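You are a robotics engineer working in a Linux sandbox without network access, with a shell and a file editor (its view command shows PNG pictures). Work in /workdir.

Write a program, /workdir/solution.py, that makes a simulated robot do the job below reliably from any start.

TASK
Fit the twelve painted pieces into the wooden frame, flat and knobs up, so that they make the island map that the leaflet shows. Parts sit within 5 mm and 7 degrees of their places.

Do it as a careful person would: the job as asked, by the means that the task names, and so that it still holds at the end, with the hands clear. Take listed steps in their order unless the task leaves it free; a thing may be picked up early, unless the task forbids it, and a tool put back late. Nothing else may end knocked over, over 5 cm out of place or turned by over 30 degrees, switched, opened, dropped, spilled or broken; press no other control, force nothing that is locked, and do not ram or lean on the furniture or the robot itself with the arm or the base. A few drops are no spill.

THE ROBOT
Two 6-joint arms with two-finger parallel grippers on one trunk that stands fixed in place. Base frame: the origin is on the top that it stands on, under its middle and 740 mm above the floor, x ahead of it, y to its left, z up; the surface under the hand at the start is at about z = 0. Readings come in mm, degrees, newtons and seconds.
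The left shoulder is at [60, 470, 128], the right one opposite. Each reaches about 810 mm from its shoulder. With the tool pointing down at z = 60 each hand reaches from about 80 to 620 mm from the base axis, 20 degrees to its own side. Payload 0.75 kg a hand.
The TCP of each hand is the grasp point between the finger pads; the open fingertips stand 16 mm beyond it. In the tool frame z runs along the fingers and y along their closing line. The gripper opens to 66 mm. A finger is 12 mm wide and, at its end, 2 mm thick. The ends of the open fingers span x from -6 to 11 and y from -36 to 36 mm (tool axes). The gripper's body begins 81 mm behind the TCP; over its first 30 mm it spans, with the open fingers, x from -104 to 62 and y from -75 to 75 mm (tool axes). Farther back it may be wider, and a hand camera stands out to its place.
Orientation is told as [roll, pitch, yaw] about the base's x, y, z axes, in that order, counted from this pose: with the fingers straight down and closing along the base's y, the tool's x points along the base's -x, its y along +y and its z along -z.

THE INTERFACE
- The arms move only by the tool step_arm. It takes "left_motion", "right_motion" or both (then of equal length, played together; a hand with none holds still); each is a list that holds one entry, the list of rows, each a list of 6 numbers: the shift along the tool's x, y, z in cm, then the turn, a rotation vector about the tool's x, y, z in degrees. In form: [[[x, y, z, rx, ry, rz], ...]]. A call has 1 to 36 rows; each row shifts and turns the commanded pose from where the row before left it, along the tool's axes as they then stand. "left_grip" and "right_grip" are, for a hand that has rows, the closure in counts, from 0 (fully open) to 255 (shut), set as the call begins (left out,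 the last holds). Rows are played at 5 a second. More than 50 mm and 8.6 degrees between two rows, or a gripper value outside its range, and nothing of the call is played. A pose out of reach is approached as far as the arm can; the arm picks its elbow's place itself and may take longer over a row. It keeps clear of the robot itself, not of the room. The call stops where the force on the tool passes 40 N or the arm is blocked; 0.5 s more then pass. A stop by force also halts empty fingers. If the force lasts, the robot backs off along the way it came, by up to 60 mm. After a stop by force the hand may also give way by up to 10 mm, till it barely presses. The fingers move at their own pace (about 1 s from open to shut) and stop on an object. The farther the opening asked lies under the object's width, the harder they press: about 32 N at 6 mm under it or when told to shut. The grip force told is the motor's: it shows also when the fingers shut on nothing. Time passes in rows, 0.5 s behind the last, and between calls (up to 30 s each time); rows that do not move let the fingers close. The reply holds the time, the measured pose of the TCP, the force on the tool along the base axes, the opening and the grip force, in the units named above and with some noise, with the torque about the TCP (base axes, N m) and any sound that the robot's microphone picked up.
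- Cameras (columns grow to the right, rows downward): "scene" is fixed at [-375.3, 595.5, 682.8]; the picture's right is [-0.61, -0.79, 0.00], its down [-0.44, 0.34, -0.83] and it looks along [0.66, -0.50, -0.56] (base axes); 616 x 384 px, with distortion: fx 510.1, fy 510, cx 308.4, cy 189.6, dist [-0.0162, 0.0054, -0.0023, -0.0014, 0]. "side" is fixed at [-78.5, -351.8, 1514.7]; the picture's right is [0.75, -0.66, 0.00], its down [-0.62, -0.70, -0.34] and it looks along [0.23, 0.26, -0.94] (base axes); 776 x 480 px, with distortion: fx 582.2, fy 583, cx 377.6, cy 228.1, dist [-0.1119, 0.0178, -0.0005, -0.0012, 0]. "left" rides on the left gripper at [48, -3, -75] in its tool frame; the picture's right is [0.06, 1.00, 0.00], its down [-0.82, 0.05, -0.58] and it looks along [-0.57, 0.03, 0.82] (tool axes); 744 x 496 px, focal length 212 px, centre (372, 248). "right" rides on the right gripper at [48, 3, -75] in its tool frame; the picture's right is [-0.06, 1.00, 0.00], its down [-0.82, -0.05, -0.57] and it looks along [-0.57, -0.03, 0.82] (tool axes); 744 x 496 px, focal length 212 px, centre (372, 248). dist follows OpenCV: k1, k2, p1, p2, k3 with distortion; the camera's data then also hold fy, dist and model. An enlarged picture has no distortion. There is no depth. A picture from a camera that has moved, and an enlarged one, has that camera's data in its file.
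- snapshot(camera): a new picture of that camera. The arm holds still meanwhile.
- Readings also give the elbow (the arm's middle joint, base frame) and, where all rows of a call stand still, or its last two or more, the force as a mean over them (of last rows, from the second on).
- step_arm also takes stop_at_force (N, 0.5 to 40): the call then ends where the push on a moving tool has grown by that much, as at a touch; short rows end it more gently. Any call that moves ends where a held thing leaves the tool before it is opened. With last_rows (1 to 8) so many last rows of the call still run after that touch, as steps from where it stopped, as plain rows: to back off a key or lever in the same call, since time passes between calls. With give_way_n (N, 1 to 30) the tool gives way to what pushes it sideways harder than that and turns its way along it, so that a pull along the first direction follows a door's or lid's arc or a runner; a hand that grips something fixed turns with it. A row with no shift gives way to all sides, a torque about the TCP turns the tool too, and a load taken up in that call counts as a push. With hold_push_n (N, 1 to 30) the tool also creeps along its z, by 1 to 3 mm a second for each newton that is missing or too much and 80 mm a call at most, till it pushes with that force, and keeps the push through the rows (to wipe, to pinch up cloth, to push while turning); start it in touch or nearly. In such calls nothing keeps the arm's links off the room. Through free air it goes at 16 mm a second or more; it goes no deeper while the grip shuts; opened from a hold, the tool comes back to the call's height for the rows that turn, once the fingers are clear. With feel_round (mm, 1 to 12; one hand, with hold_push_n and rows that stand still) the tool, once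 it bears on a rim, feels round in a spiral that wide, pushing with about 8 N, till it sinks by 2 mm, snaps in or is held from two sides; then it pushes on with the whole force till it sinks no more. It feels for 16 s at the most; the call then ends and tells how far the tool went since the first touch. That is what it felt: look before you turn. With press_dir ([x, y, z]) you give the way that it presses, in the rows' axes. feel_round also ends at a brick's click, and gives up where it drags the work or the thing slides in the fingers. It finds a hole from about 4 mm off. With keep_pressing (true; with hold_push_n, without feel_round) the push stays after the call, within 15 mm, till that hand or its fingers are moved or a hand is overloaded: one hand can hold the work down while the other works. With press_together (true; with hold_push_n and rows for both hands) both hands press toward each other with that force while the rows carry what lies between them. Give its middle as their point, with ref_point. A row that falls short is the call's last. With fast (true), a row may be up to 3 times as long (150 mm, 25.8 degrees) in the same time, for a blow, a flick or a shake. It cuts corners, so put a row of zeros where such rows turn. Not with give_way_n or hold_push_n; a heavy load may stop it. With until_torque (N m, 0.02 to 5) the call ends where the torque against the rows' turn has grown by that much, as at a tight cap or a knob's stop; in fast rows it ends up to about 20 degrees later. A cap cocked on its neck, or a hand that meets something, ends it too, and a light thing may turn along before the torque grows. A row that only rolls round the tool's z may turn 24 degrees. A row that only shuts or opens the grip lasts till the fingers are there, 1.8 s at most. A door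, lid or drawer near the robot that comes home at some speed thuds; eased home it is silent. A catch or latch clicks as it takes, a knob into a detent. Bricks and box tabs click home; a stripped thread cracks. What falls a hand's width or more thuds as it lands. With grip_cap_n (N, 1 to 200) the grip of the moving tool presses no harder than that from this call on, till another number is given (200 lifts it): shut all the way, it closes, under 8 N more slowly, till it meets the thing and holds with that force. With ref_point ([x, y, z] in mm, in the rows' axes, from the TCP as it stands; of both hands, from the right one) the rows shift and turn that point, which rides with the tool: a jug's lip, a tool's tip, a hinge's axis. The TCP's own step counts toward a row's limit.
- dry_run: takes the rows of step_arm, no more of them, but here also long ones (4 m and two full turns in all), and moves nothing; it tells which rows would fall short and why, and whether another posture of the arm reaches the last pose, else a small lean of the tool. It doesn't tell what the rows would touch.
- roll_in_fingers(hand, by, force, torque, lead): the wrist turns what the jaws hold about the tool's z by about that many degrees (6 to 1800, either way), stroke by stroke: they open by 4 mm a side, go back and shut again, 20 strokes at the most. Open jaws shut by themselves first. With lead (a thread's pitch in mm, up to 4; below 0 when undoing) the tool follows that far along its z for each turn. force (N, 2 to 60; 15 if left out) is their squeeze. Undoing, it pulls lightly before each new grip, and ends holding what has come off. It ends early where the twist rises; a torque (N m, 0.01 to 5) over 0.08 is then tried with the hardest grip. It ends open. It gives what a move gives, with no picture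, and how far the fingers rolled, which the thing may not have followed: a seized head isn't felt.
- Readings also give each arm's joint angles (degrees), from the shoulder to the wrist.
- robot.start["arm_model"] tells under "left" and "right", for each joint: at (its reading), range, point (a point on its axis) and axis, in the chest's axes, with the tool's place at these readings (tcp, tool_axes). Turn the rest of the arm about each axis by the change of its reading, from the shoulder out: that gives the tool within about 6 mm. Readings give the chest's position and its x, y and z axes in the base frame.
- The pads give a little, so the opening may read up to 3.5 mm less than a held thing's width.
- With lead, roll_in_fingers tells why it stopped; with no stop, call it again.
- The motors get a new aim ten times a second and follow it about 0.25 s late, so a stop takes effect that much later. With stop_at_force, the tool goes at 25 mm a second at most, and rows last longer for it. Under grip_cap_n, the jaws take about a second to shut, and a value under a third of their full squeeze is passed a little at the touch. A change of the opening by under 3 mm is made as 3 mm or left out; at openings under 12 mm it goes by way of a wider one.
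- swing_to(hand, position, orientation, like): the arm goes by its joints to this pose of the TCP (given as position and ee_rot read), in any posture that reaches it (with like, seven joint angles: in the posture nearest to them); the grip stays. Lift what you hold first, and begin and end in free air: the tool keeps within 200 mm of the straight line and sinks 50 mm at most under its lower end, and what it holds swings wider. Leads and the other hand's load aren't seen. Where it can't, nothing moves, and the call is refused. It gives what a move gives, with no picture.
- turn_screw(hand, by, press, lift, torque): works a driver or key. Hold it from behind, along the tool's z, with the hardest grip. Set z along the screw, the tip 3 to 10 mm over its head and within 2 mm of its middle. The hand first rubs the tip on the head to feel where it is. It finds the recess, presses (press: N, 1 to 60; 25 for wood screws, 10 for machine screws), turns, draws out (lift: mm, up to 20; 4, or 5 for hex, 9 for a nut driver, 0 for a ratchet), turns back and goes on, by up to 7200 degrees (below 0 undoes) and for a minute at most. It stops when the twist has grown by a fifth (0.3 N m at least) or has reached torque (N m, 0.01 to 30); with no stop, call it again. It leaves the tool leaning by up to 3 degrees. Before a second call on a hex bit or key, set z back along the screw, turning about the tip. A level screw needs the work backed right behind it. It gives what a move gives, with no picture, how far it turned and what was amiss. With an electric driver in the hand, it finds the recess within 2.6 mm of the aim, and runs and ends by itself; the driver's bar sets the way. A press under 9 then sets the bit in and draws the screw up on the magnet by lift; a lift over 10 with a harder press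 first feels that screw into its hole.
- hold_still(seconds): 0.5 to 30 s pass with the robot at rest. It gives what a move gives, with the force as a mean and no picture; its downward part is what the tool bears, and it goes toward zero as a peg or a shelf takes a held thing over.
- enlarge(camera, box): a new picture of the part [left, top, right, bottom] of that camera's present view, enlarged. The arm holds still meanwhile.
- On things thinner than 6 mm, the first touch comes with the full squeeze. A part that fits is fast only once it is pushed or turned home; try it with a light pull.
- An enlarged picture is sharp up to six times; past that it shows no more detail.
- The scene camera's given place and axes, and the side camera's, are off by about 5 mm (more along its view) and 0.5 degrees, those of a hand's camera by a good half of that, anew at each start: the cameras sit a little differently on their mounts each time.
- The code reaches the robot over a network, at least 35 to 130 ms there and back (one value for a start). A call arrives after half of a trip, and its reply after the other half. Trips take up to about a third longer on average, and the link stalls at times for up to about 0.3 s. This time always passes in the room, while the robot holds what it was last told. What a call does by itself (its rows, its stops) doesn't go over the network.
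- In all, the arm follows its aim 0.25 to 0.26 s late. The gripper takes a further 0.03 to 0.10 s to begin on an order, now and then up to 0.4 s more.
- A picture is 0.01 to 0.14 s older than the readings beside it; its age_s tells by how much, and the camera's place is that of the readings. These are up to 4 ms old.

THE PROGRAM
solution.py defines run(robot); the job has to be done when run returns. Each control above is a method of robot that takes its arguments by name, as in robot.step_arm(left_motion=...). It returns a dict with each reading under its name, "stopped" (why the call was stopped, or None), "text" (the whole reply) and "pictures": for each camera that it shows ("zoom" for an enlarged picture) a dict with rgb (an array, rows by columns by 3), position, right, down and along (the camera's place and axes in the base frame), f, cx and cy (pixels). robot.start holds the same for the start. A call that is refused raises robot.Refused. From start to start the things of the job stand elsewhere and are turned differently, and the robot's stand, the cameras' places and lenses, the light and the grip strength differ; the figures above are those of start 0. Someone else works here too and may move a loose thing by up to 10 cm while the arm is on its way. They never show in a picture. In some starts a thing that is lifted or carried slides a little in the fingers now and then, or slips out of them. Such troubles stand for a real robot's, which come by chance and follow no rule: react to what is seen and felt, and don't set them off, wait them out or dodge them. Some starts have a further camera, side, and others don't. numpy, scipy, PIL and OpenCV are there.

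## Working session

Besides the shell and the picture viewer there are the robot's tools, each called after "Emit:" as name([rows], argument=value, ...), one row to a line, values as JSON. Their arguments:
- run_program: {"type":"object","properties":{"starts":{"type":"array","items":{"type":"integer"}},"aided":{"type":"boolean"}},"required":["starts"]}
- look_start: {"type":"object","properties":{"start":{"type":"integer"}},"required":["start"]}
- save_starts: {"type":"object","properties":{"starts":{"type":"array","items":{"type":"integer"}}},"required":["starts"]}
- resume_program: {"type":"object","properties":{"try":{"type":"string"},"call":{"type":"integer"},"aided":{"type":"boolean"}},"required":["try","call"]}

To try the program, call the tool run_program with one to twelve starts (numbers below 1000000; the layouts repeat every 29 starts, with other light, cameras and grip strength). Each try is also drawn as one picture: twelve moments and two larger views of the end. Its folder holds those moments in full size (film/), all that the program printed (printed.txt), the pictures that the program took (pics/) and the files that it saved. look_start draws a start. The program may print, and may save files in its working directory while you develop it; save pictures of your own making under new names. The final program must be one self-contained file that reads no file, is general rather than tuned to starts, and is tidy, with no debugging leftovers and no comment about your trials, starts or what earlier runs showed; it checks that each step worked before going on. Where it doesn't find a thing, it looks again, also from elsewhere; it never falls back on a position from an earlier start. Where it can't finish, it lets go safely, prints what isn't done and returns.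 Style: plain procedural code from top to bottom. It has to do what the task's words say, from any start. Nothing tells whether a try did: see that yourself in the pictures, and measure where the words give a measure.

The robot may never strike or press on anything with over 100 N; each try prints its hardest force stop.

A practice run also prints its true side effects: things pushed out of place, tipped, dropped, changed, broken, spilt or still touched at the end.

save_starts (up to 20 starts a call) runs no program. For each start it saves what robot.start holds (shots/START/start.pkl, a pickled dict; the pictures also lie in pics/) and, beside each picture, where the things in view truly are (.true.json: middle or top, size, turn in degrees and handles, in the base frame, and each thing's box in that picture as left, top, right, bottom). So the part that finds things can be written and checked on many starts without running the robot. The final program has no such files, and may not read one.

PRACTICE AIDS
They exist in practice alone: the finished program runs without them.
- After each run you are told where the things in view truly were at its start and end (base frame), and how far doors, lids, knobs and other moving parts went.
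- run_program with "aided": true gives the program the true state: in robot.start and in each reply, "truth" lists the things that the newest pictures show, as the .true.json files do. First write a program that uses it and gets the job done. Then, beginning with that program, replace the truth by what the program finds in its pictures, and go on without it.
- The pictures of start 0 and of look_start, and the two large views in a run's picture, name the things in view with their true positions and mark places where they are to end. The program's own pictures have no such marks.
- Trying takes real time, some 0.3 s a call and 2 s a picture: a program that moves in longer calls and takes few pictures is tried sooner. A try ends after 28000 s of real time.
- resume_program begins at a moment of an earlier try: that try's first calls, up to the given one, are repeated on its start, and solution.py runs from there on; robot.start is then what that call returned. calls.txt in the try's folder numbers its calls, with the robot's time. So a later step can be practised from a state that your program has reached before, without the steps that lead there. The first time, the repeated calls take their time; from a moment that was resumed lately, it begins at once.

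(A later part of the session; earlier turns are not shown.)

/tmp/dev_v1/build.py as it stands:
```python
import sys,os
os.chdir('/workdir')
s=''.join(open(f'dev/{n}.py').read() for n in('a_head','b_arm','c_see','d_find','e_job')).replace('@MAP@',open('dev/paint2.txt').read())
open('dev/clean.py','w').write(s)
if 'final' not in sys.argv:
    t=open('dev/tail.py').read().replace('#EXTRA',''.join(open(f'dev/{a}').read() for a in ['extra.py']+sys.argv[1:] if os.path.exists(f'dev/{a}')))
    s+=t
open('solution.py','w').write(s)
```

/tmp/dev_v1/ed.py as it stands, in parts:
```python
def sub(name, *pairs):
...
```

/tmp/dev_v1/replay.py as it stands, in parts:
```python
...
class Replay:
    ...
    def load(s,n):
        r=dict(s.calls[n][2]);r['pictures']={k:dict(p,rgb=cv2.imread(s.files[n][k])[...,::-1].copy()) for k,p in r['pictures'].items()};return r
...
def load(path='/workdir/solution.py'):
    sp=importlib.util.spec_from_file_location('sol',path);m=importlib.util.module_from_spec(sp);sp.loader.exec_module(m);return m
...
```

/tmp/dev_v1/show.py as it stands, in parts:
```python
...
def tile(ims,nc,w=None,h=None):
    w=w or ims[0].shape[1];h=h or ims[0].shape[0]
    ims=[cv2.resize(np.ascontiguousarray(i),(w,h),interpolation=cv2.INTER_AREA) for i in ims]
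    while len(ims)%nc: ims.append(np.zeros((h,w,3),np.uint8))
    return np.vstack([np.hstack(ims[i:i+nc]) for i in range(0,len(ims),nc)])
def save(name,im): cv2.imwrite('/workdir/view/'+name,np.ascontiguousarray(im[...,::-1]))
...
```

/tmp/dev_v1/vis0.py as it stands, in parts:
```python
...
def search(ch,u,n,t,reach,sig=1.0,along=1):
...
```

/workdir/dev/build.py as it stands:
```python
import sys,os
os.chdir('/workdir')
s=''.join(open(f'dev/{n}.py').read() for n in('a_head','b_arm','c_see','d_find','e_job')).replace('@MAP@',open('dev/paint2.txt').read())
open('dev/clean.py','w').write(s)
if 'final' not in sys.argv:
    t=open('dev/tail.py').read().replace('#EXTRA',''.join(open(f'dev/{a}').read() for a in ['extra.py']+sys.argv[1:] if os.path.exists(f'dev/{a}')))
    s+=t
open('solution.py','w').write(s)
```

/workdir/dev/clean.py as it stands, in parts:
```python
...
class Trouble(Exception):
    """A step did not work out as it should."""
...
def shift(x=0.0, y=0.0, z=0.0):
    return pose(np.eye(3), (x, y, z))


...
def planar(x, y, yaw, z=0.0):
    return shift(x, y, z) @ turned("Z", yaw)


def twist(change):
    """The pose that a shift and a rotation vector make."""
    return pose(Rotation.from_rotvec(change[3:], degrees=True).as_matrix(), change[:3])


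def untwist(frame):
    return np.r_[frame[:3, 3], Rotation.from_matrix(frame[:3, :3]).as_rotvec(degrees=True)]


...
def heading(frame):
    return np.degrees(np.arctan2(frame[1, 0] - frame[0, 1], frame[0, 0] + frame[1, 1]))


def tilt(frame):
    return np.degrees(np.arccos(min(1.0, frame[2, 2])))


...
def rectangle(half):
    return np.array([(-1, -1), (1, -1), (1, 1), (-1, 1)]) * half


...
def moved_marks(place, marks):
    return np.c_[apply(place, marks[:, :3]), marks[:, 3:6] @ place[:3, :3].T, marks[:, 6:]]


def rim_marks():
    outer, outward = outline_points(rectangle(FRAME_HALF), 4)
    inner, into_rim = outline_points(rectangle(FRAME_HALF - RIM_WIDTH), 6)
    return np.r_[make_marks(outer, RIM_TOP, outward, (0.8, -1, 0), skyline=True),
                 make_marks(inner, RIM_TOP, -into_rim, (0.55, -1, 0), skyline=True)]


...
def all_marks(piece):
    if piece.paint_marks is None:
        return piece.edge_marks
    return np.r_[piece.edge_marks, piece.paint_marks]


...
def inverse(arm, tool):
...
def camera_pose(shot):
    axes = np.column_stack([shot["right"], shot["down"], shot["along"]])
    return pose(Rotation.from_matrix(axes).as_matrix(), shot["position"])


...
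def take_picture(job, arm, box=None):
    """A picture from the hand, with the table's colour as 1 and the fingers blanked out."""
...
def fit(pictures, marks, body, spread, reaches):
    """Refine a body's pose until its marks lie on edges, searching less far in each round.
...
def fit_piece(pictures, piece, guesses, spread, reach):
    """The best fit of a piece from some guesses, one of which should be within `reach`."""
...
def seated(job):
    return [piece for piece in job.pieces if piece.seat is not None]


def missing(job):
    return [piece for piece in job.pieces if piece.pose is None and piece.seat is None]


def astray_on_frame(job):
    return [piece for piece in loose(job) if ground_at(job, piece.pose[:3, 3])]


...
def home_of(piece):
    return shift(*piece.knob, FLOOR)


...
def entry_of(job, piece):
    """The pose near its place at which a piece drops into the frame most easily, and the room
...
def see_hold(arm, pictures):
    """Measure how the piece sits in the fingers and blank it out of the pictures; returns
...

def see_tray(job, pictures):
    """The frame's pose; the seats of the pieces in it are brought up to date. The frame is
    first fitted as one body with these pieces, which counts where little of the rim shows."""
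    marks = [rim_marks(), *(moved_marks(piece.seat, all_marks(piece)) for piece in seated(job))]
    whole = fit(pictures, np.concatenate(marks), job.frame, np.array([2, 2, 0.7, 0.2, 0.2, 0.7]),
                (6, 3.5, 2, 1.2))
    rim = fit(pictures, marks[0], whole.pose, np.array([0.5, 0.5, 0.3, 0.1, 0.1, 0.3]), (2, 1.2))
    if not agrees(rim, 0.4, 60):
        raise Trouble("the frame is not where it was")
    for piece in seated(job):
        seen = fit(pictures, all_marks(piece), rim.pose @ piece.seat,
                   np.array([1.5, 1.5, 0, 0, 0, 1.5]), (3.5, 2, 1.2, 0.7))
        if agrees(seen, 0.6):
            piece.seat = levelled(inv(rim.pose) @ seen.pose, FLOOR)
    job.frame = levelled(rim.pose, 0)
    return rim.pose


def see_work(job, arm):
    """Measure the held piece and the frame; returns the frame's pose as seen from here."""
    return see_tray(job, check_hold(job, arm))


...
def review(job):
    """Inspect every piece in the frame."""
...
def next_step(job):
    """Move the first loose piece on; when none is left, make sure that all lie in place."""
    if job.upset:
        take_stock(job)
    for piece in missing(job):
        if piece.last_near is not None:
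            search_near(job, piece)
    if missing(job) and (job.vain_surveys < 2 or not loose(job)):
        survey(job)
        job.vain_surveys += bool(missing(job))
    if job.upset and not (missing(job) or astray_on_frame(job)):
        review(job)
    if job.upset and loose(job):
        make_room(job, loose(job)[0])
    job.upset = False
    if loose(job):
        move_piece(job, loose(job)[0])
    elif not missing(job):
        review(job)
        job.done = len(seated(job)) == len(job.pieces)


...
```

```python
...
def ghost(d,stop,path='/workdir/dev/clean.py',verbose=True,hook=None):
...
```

View /workdir/view/a.png

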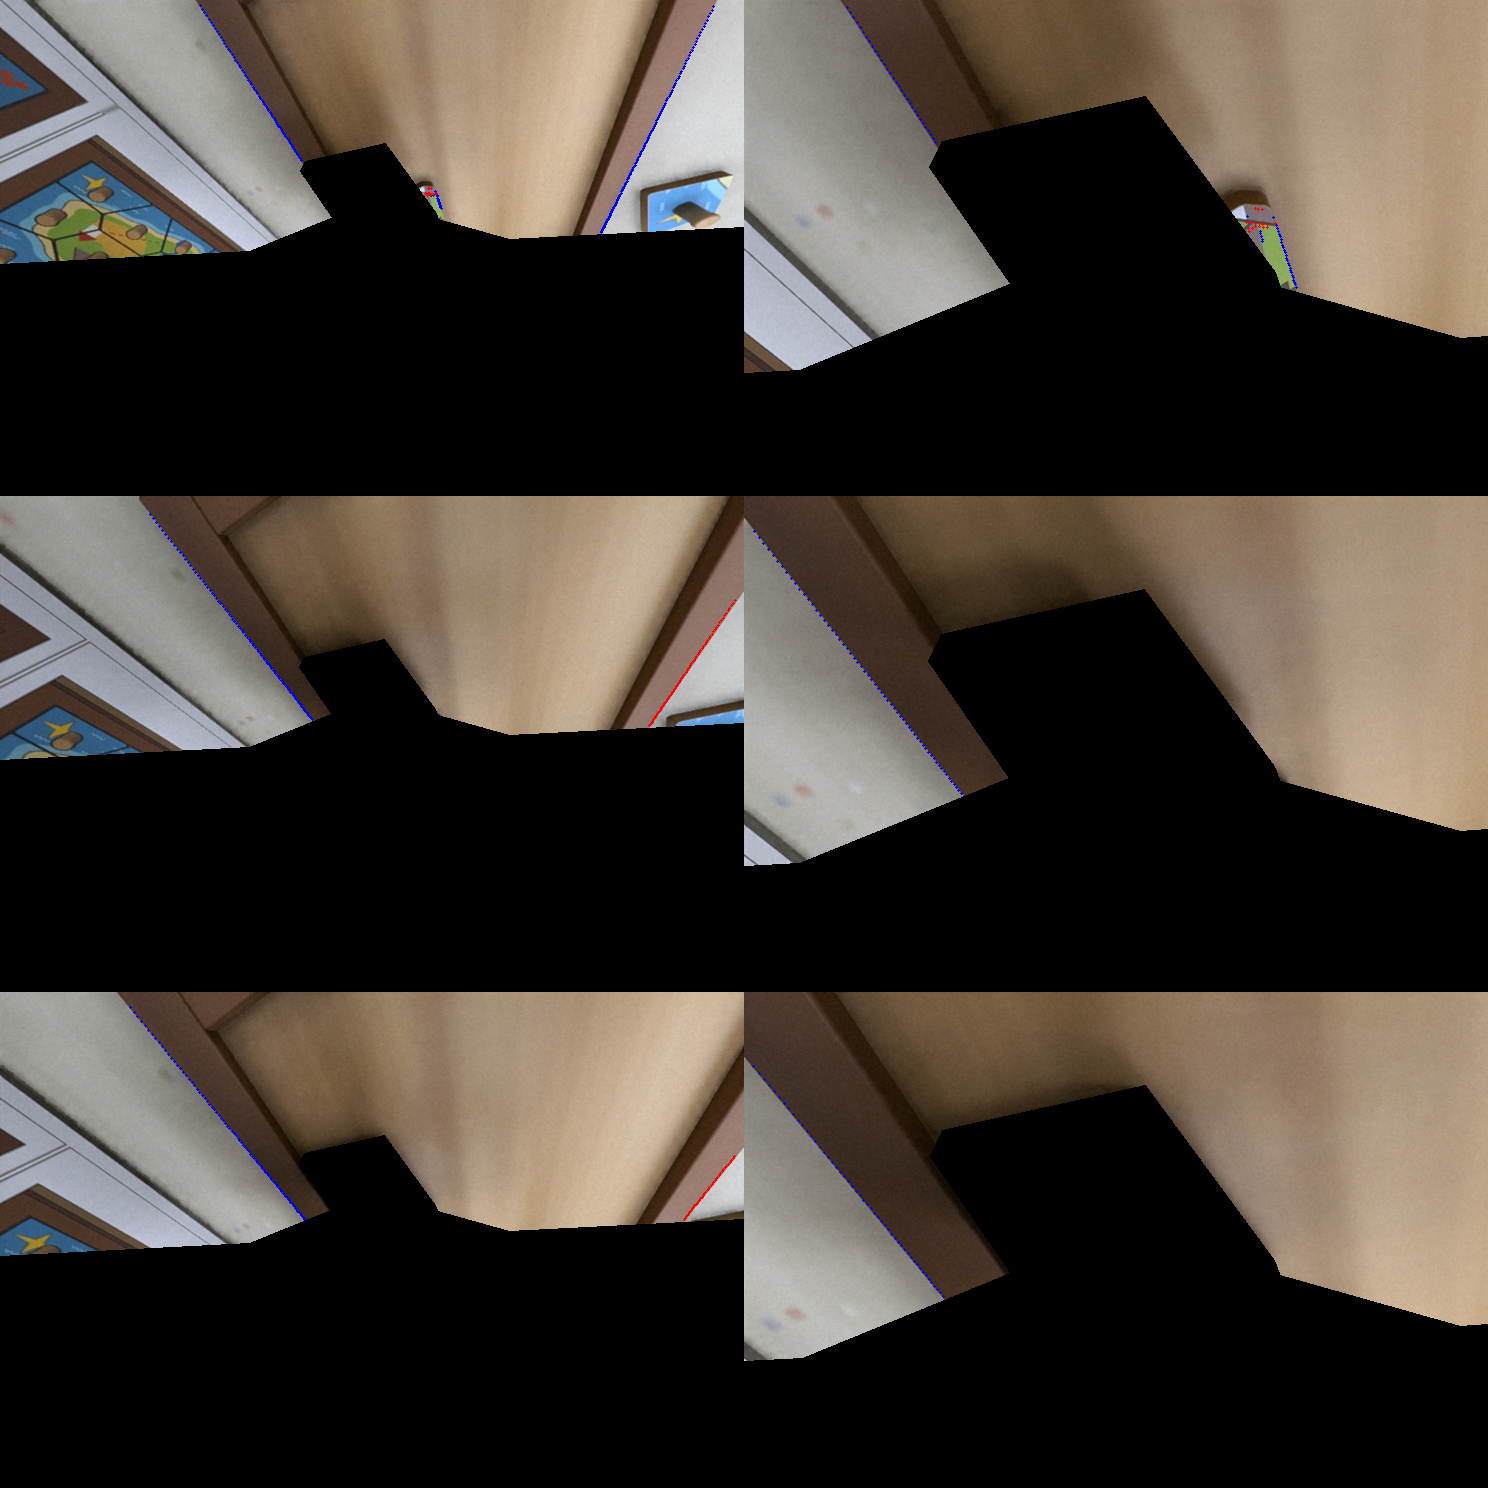

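```bash
cd /workdir && cat > /tmp/v2.py <<'EOF'
import sys;sys.path.insert(0,'/workdir/dev')
from ghost import *
from show import *
m=load('/workdir/dev/clean.py');keep,job=pickle.load(open('/tmp/k2022.pkl','rb'))
_,S=pickle.load(open('/tmp/pseudo.pkl','rb'))
P={p.index:p for p in job.pieces};ims=[]
pp=lambda T:np.r_[T[:3,3],m.heading(T),m.tilt(T)]
def pictures(n,idx=None):
    s=S[n];arm=job.arms[s['side']=='right'];arm.piece=P.get(idx);arm.gap=12 if idx is not None else 66
    arm.joints=m.inverse(arm,m.camera_pose(s)@m.inv(arm.given_mount))
    job.robot=SimpleNamespace(snapshot=lambda camera:dict(pictures={camera:S[n]}),enlarge=lambda camera,box:dict(pictures={'zoom':S[n+1]}))
    return arm,[m.take_picture(job,arm),m.take_picture(job,arm,[0,0,1,1])]
for n in (339,422,425,432):
    arm,pics=pictures(n);t=m.see_tray(job,pics);print(n,pp(t))
    for dx in (-2,2,6,10):
        r=m.fit_piece(pics[1:],P[2],[t@m.shift(dx)@m.home_of(P[2])],np.array([4,4,5,8,8,6]),4)
        print('   ',dx,pp(m.inv(t)@r.pose)-(*P[2].knob,16,0,0),r.count,round(r.share,2))
    ims+= [cv2.resize(S[k]['rgb'],(500,333),interpolation=cv2.INTER_AREA) for k in (n,n+1)]
import json
def shot(d,n):
    calls=[l.split() for l in open(d+'/calls.txt') if l[0].isdigit()]
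    shots=[int(c[0]) for c in calls if c[3] in('snapshot','enlarge')]
    files=sorted((f for f in glob.glob(d+'/pics/*.png') if not os.path.basename(f).startswith('000_')),key=lambda f:int(os.path.basename(f).split('_')[0]))
    return cv2.resize(cv2.imread(dict(zip(shots,files))[n])[...,::-1],(500,333),interpolation=cv2.INTER_AREA)
ims=ims[:2]+[ims[-1]]+[shot('runs/039_start2025',n) for n in (838,852,867)]
save('a.png',tile(ims,3))
EOF
python3 /tmp/v2.py; sed -n 837,853p runs/039_start2025/calls.txt | tr '\n' ';'
```

```text
339 [361.92  -5.72  -0.05 -89.68   0.07]
    -2 [ 2.08 -0.72  5.67  1.34  4.17] 135 0.36
    2 [ 6.3   0.97  0.3  -0.05  0.29] 362 0.97
    6 [ 6.3   0.97  0.3  -0.05  0.29] 362 0.97
    10 [ 6.3   0.97  0.3  -0.05  0.29] 362 0.97
422 [362.02  -5.18  -0.04 -89.68   0.15]
    -2 [-1.84  0.45  0.38 -0.42  0.46] 9 0.3
    2 [ 2.    0.32  0.26 -0.67  0.62] 3 0.2
    6 [ 6.2   0.06  0.11 -0.21  0.28] 1 1.0
    10 [10.  0.  0.  0.  0.] 0 0.0
425 [362.11  -5.2    0.08 -89.66   0.12]
    -2 [-3.5  -0.62  3.17  4.16  8.18] 80 0.27
    2 [6.05 0.83 0.27 0.08 0.23] 260 0.98
    6 [6.08 0.87 0.2  0.08 0.24] 260 0.98
    10 [6.09 0.87 0.2  0.07 0.22] 260 0.98
432 [362.1   -5.3    0.13 -89.64   0.11]
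    -2 [ 1.4  -2.45  6.42 -2.87  6.78] 131 0.36
    2 [ 6.37  0.68  0.55 -0.07  0.33] 369 0.99
    6 [ 6.38  0.68  0.56 -0.07  0.33] 369 0.99
    10 [ 6.37  0.68  0.56 -0.07  0.33] 369 0.99
837 830.1 s snapshot;838 830.3 s enlarge;839 831.6 s step_arm;840 832.4 s step_arm;841 833.2 s step_arm;842 834.1 s step_arm;843 834.9 s step_arm;844 835.8 s step_arm;845 836.6 s step_arm;846 837.4 s step_arm;847 839.1 s step_arm;848 840.1 s step_arm;849 841.4 s step_arm;850 842.2 s step_arm;851 842.3 s snapshot;852 842.5 s enlarge;853 843.0 s dry_run;
```

View /workdir/view/a.png

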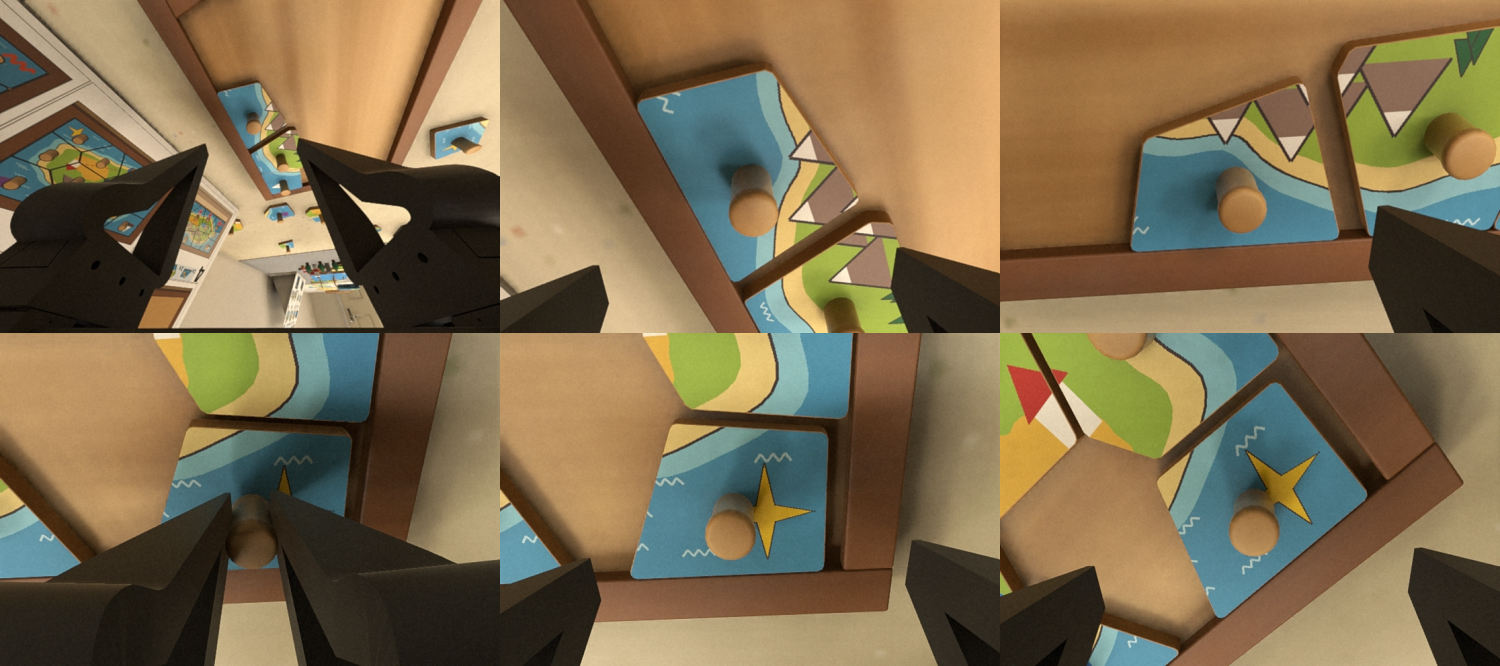

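```bash
cd /workdir && cat > /tmp/v3.py <<'EOF'
import sys;sys.path.insert(0,'/workdir/dev')
from ghost import *
import copy
m=load('/workdir/dev/clean.py');keep,job=pickle.load(open('/tmp/k2022.pkl','rb'))
job2,S=pickle.load(open('/tmp/pseudo.pkl','rb'))
P={p.index:p for p in job.pieces}
pics0,frame,seats,arms=keep[306];rng=np.random.default_rng(1)
sp=np.array([2,2,.7,.2,.2,.7]);out=[]
for k in range(150):
    pics=copy.deepcopy(pics0)
    for p in pics:
        bad=~np.isfinite(p.rgb[...,0]);r=int(rng.integers(0,4)*(p.focal/212))
        if r: p.rgb[cv2.dilate(bad.astype(np.uint8),np.ones((2*r+1,)*2))>0]=np.nan
    mk=np.concatenate([m.rim_marks(),*(m.moved_marks(s,m.all_marks(P[i])) for i,s in seats)])
    mk=mk[rng.random(len(mk))<.9]
    g=frame@m.twist(rng.normal(size=6)*(1,1,.4,.1,.1,.2))
    w=m.fit(pics,mk,g,sp,(6,3.5,2,1.2));v=m.fit(pics,mk,g,sp,(2,1.5,1.2))
    out.append([m.untwist(m.inv(frame)@g)[0],m.untwist(m.inv(frame)@w.pose)[0],w.count,m.untwist(m.inv(frame)@v.pose)[0],v.count])
out=np.array(out);print(np.histogram(out[:,1],np.arange(-12,13,2))[0],np.histogram(out[:,3],np.arange(-12,13,2))[0]);print(out[np.abs(out[:,1]-1.2)>2.5])
EOF
python3 /tmp/v3.py; for f in runs/0{2[2-9],3[0-8]}*/verbose.txt; do grep -E "CAUGHT|dipped|=== plan" $f | awk -v f=$f '/=== plan/{if(n)print f,p,n,d;n=0;d=0;p=$5} /CAUGHT/{n++} /dipped/{d++} END{if(n)print f,p,n,d}'; done; cat runs/0{2[2-9],3[0-8]}*/verbose.txt | grep -c dipped
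```

```text
[  0   0   0   0   3   8 139   0   0   0   0   0] [  0   0   0   0   1  15 134   0   0   0   0   0]
[[ -1.58  -1.53 242.    -1.8  243.  ]
 [ -2.21  -3.49 212.    -1.89 210.  ]
 [ -1.74  -1.6  221.    -1.58 227.  ]
 [ -1.74  -2.2  228.    -1.26 234.  ]
 [ -2.08  -2.04 226.    -1.98 225.  ]
 [ -2.1   -1.95 229.    -1.84 231.  ]
 [ -1.8   -1.61 211.     0.89 219.  ]
 [ -1.78  -1.76 232.     1.05 255.  ]]
runs/028_start46/verbose.txt 0 1 1
runs/028_start46/verbose.txt 2 2 1
runs/030_start101/verbose.txt 10 1 1
runs/030_start102/verbose.txt 10 1 1
runs/034_start1012/verbose.txt 3 4 0
runs/034_start1013/verbose.txt 8 1 1
598
```

```bash
cd /workdir && cat > /tmp/v4.py <<'EOF'
import sys;sys.path.insert(0,'/workdir/dev')
from ghost import *
import copy
m=load('/workdir/dev/clean.py');keep,job=pickle.load(open('/tmp/k2022.pkl','rb'))
job2,S=pickle.load(open('/tmp/pseudo.pkl','rb'))
P={p.index:p for p in job.pieces};rng=np.random.default_rng(1)
pp=lambda T:np.r_[T[:3,3],m.heading(T),m.tilt(T)]
def pictures(n,idx=None,gap=12):
    s=S[n];arm=job.arms[s['side']=='right'];arm.piece=P.get(idx);arm.gap=gap if idx is not None else 66
    arm.joints=m.inverse(arm,m.camera_pose(s)@m.inv(arm.given_mount))
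    job.robot=SimpleNamespace(snapshot=lambda camera:dict(pictures={camera:S[n]}),enlarge=lambda camera,box:dict(pictures={'zoom':S[n+1]}))
    return arm,[m.take_picture(job,arm),m.take_picture(job,arm,[0,0,1,1])]
_,frame,seats,arms=keep[306];hold=arms[1].hold;sp=np.array([2,2,.7,.2,.2,.7])
res=[]
for k in range(60):
    arm,pics=pictures(305,2,rng.uniform(8.5,12.5));arm.hold=hold@m.twist(rng.normal(size=6)*(.7,.7,.7,1,1,1));ok=m.see_hold(arm,pics)
    job.frame=frame@m.planar(*rng.normal(size=3)*(.3,.3,.05))
    for i,s in seats: P[i].seat=s@m.planar(*rng.normal(size=3)*(.15,.15,.15))
    t=m.see_tray(job,pics)
    res.append([ok,*m.untwist(m.inv(hold)@arm.hold)[:2],*m.untwist(m.inv(frame)@t)[:2],P[1].seat[0,3]-P[1].knob[0],m.entry_of(job,P[2])[0][0,3]-P[2].knob[0]])
res=np.array(res);print(res.min(0),res.max(0),sep='\n')
print('edge marks only')
arm,pics=pictures(305,2);arm.hold=hold;m.see_hold(arm,pics)
mk=np.concatenate([m.rim_marks(),*(m.moved_marks(s,P[i].edge_marks) for i,s in seats)])
w=m.fit(pics,mk,frame,sp,(6,3.5,2,1.2));print(m.untwist(m.inv(frame)@w.pose),w.count)
print('inspection with a wrong frame')
for dx in (0,4,6,8,10,-6,-8):
    arm,pics=pictures(339);job.frame=frame@m.shift(dx+1)
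    for i,s in seats: P[i].seat=s
    mk=np.concatenate([m.rim_marks(),*(m.moved_marks(s,m.all_marks(P[i])) for i,s in seats)])
    w=m.fit(pics,mk,job.frame,sp,(6,3.5,2,1.2));print(dx,m.untwist(m.inv(frame)@w.pose),w.count,round(w.share,2))
EOF
python3 /tmp/v4.py
```

```text
[ 1.   -0.14 -0.03  0.83  0.09 -1.96  0.6 ]
[ 1.    0.09  0.06  1.51  0.49 -1.4   1.  ]
edge marks only
[ 0.92  0.22  0.23 -0.05  0.    0.  ] 278
inspection with a wrong frame
0 [ 0.96  0.26 -0.04 -0.09  0.05 -0.06] 1050 0.77
4 [ 0.99  0.26 -0.02 -0.08  0.04 -0.07] 1050 0.77
6 [ 3.43  0.22 -0.01 -0.05  0.01 -0.07] 696 0.5
8 [ 7.62  0.23 -0.04 -0.09  0.   -0.06] 655 0.45
10 [10.99  0.21 -0.03 -0.06  0.   -0.06] 659 0.43
-6 [ 0.93  0.27 -0.06 -0.11  0.05 -0.06] 1047 0.77
-8 [-6.07  0.25 -0.06 -0.1  -0.01 -0.06] 615 0.49
```

```bash
cd /workdir && cat runs/037_start2022/printed.txt; cat > /tmp/j.py <<'EOF'
import glob,re,numpy as np
J=[]
for f in sorted(glob.glob('/workdir/runs/03[0-8]*/verbose.txt')+glob.glob('/workdir/runs/02[6-9]*/verbose.txt')):
    last=None;idx=None
    for l in open(f):
        if '=== plan' in l: idx=l.split()[4]
        k=re.search(r'\] tray \[(.*)\]',l)
        if k:
            p=np.array(k.group(1).split(),float)
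            if last is not None: J.append((np.hypot(*(p-last)[:2]),f.split('/')[3],l.split()[0],idx))
            last=p
d=np.array([j[0] for j in J]);print(len(d),np.percentile(d,[50,90,99,99.9,100]))
for j in sorted(J,reverse=True)[:12]: print(j)
EOF
python3 /tmp/j.py; cat > /tmp/v5.py <<'EOF'
import sys;sys.path.insert(0,'/workdir/dev')
from ghost import *
import copy
m=load('/workdir/dev/clean.py');keep,job=pickle.load(open('/tmp/k2022.pkl','rb'))
job2,S=pickle.load(open('/tmp/pseudo.pkl','rb'))
P={p.index:p for p in job.pieces};rng=np.random.default_rng(1)
def pictures(n,idx=None,gap=12):
    s=S[n];arm=job.arms[s['side']=='right'];arm.piece=P.get(idx);arm.gap=gap if idx is not None else 66
    arm.joints=m.inverse(arm,m.camera_pose(s)@m.inv(arm.given_mount))
    job.robot=SimpleNamespace(snapshot=lambda camera:dict(pictures={camera:S[n]}),enlarge=lambda camera,box:dict(pictures={'zoom':S[n+1]}))
    return arm,[m.take_picture(job,arm),m.take_picture(job,arm,[0,0,1,1])]
_,frame,seats,arms=keep[306];hold=arms[1].hold
res=[]
for k in range(150):
    arm,pics=pictures(305,2,rng.uniform(8.5,12.5));arm.hold=hold;ok=m.see_hold(arm,pics)
    job.frame=frame@m.planar(*rng.normal(size=3)*(1.5,1.5,.3))
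    for i,s in seats: P[i].seat=s@m.planar(*rng.normal(size=3)*(.4,.4,.4))
    t=m.see_tray(job,pics)
    res.append(m.untwist(m.inv(frame)@t)[0])
print(np.sort(res)[[0,1,2,3,4,-5,-4,-3,-2,-1]])
EOF
python3 /tmp/v5.py
```

```text
Trouble: the frame is not where it was
Trouble: piece 4 of row 1 does not go into its gap
Trouble: the right arm fell short (stopped in row 13 (right hand): the held thing left the tool; the commanded pose is now the measured one)
All twelve pieces lie in place.
3412 [ 0.22803509  0.59228372  1.5400778   4.02556643 15.30604129]
(np.float64(15.30604129094131), '034_start1012', '[461', '3')
(np.float64(4.624824320987785), '034_start1012', '[340', '3')
(np.float64(4.322961947554008), '033_start1000', '[673', '8')
(np.float64(4.040111384603116), '033_start1000', '[669', '8')
(np.float64(4.00472221258854), '034_start1012', '[360', '3')
(np.float64(3.685986977730666), '033_start1000', '[686', '8')
(np.float64(3.24568944910018), '033_start1000', '[716', '8')
(np.float64(3.153173005085498), '034_start1012', '[378', '3')
(np.float64(2.528734861546364), '034_start1012', '[395', '3')
(np.float64(2.4951352668743234), '029_start25', '[254', '0')
(np.float64(2.4590445298936405), '026_start49', '[280', '1')
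(np.float64(2.332144935461758), '026_start84', '[577', '6')
[-3.49 -3.34 -2.98 -2.73 -2.19  7.44  7.52  7.65  7.91  8.09]
```

```bash
cd /workdir && nproc && cat dev/ed.py && cp dev/clean.py dev/clean_v2.py && mkdir -p dev/v2src && cp dev/[a-e]_*.py dev/v2src/ && python3 - <<'EOF'
import sys;sys.path.insert(0,'/workdir/dev')
from ed import sub
sub('e_job','''def see_tray(job, pictures):
    """The frame's pose; the seats of the pieces in it are brought up to date. The frame is
    first fitted as one body with these pieces, which counts where little of the rim shows."""
    marks = [rim_marks(), *(moved_marks(piece.seat, all_marks(piece)) for piece in seated(job))]
    whole = fit(pictures, np.concatenate(marks), job.frame, np.array([2, 2, 0.7, 0.2, 0.2, 0.7]),
                (6, 3.5, 2, 1.2))
    rim = fit(pictures, marks[0], whole.pose, np.array([0.5, 0.5, 0.3, 0.1, 0.1, 0.3]), (2, 1.2))
''','''def fit_tray(job, pictures):
    """The pose of the frame and the pieces in it as one body. One that is far from the expected
    pose has to match clearly better, as a sliver of a piece can match by chance."""
    marks = np.concatenate(
        [rim_marks(), *(moved_marks(piece.seat, all_marks(piece)) for piece in seated(job))])
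    spread = np.array([2, 2, 0.7, 0.2, 0.2, 0.7])
    near = fit(pictures, marks, job.frame, spread, (3, 2, 1.5, 1.2))
    if near.share > 0.8:
        return near.pose
    far = max((fit(pictures, marks, job.frame @ shift(x, y), spread, (6, 3.5, 2, 1.2))
               for x, y in ((0, 0), *rectangle(5))), key=lambda each: each.count)
    return far.pose if far.count > 1.25 * near.count + 30 else near.pose


def see_tray(job, pictures):
    """The frame's pose; the seats of the pieces in it are brought up to date."""
    rim = fit(pictures, rim_marks(), fit_tray(job, pictures),
              np.array([0.5, 0.5, 0.3, 0.1, 0.1, 0.3]), (2, 1.2))
''')
sub('e_job','''    see_work(job, arm)
    for _ in range(4):
''','''    see_work(job, arm)
    for _ in range(3):
''')
sub('e_job','''    if job.upset and not (missing(job) or astray_on_frame(job)):
        review(job)
''','''    if job.upset and not (missing(job) or astray_on_frame(job)):
        review(job)
        if missing(job):
            raise Trouble(f"{missing(job)[0].name} is not where it was put")
''')
EOF
python3 dev/build.py final && cp solution.py dev/cand_v3.py && cp dev/final_v2.py solution.py && diff dev/final_v2.py dev/cand_v3.py | head -70; python3 /tmp/v5.py; python3 - <<'EOF'
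exec(open('/tmp/v4.py').read().split("res=[]")[0])
for dx in (0,3,4,6,8,10,-4,-6,-8):
    arm,pics=pictures(339);job.frame=frame@m.shift(dx+1)
    for i,s in seats: P[i].seat=s
    print(dx,m.untwist(m.inv(frame)@m.see_tray(job,pics)))
EOF
```

```text
2
def sub(name, *pairs):
    p=f'/workdir/dev/{name}.py'; s=open(p).read()
    for old,new in zip(pairs[::2],pairs[1::2]):
        if isinstance(old,tuple):
            i=s.index(old[0]); j=s.index(old[1],i) if old[1] else len(s); s=s[:i]+new+s[j:]
        else:
            assert s.count(old)==1,(name,s.count(old),old); s=s.replace(old,new)
    open(p,'w').write(s)
1253a1254,1267
> def fit_tray(job, pictures):
>     """The pose of the frame and the pieces in it as one body. One that is far from the expected
>     pose has to match clearly better, as a sliver of a piece can match by chance."""
>     marks = np.concatenate(
>         [rim_marks(), *(moved_marks(piece.seat, all_marks(piece)) for piece in seated(job))])
>     spread = np.array([2, 2, 0.7, 0.2, 0.2, 0.7])
>     near = fit(pictures, marks, job.frame, spread, (3, 2, 1.5, 1.2))
>     if near.share > 0.8:
>         return near.pose
>     far = max((fit(pictures, marks, job.frame @ shift(x, y), spread, (6, 3.5, 2, 1.2))
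>                for x, y in ((0, 0), *rectangle(5))), key=lambda each: each.count)
>     return far.pose if far.count > 1.25 * near.count + 30 else near.pose
> 
> 
1255,1260c1269,1271
<     """The frame's pose; the seats of the pieces in it are brought up to date. The frame is
<     first fitted as one body with these pieces, which counts where little of the rim shows."""
<     marks = [rim_marks(), *(moved_marks(piece.seat, all_marks(piece)) for piece in seated(job))]
<     whole = fit(pictures, np.concatenate(marks), job.frame, np.array([2, 2, 0.7, 0.2, 0.2, 0.7]),
<                 (6, 3.5, 2, 1.2))
<     rim = fit(pictures, marks[0], whole.pose, np.array([0.5, 0.5, 0.3, 0.1, 0.1, 0.3]), (2, 1.2))
---
>     """The frame's pose; the seats of the pieces in it are brought up to date."""
>     rim = fit(pictures, rim_marks(), fit_tray(job, pictures),
>               np.array([0.5, 0.5, 0.3, 0.1, 0.1, 0.3]), (2, 1.2))
1399c1410
<     for _ in range(4):
---
>     for _ in range(3):
1497a1509,1510
>         if missing(job):
>             raise Trouble(f"{missing(job)[0].name} is not where it was put")
[-3.52 -3.49 -3.38 -3.11 -2.96  1.95  2.    2.02  2.05  2.19]
0 [ 0.87  0.21 -0.06 -0.08  0.03 -0.01]
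3 [ 0.9   0.2  -0.05 -0.07  0.03 -0.01]
4 [ 0.88  0.2  -0.06 -0.08  0.03 -0.01]
6 [ 0.89  0.2  -0.06 -0.07  0.03 -0.01]
8 [ 0.9   0.2  -0.05 -0.06  0.03 -0.01]
10 [ 0.92  0.19 -0.05 -0.06  0.03 -0.01]
-4 [ 0.89  0.2  -0.06 -0.07  0.03 -0.01]
-6 [ 0.88  0.2  -0.06 -0.08  0.03 -0.01]
-8 [ 0.86  0.21 -0.07 -0.08  0.03 -0.01]
```

```bash
cd /workdir && cp dev/cand_v3.py solution.py && awk 'length>100' solution.py | wc -l && python3 -m pyflakes solution.py 2>&1 | head -3; cat > /tmp/reg.py <<'EOF'
import sys;sys.path.insert(0,'/workdir/dev')
from ghost import *
new=load('/workdir/dev/cand_v3.py')
for d in sys.argv[1:]:
    D=[]
    def hook(m,job,pics,n):
        marks=np.concatenate([m.rim_marks(),*(m.moved_marks(p.seat,m.all_marks(p)) for p in m.seated(job))])
        old=m.fit(pics,marks,job.frame,np.array([2,2,.7,.2,.2,.7]),(6,3.5,2,1.2))
        x=m.untwist(m.inv(old.pose)@new.fit_tray(job,pics));D.append((np.linalg.norm(x[:3]),n,old.share))
    try: ghost(d,5000,'/workdir/dev/clean_v2.py',False,hook)
    except IndexError: pass
    D.sort(reverse=True);print(d,len(D),np.round(D[:3],2).tolist(),flush=True)
EOF
nohup python3 /tmp/reg.py runs/039_start2026 runs/039_start2027 runs/039_start2028 runs/039_start2029 runs/039_start2031 runs/039_start2034 runs/039_start2035 runs/039_start2036 > /tmp/reg.txt 2>&1 &
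sleep 1; md5sum solution.py
```

```text
0
python3.13: No module named pyflakes
54b918e580c29126bc9209c86ed4af69  solution.py
```

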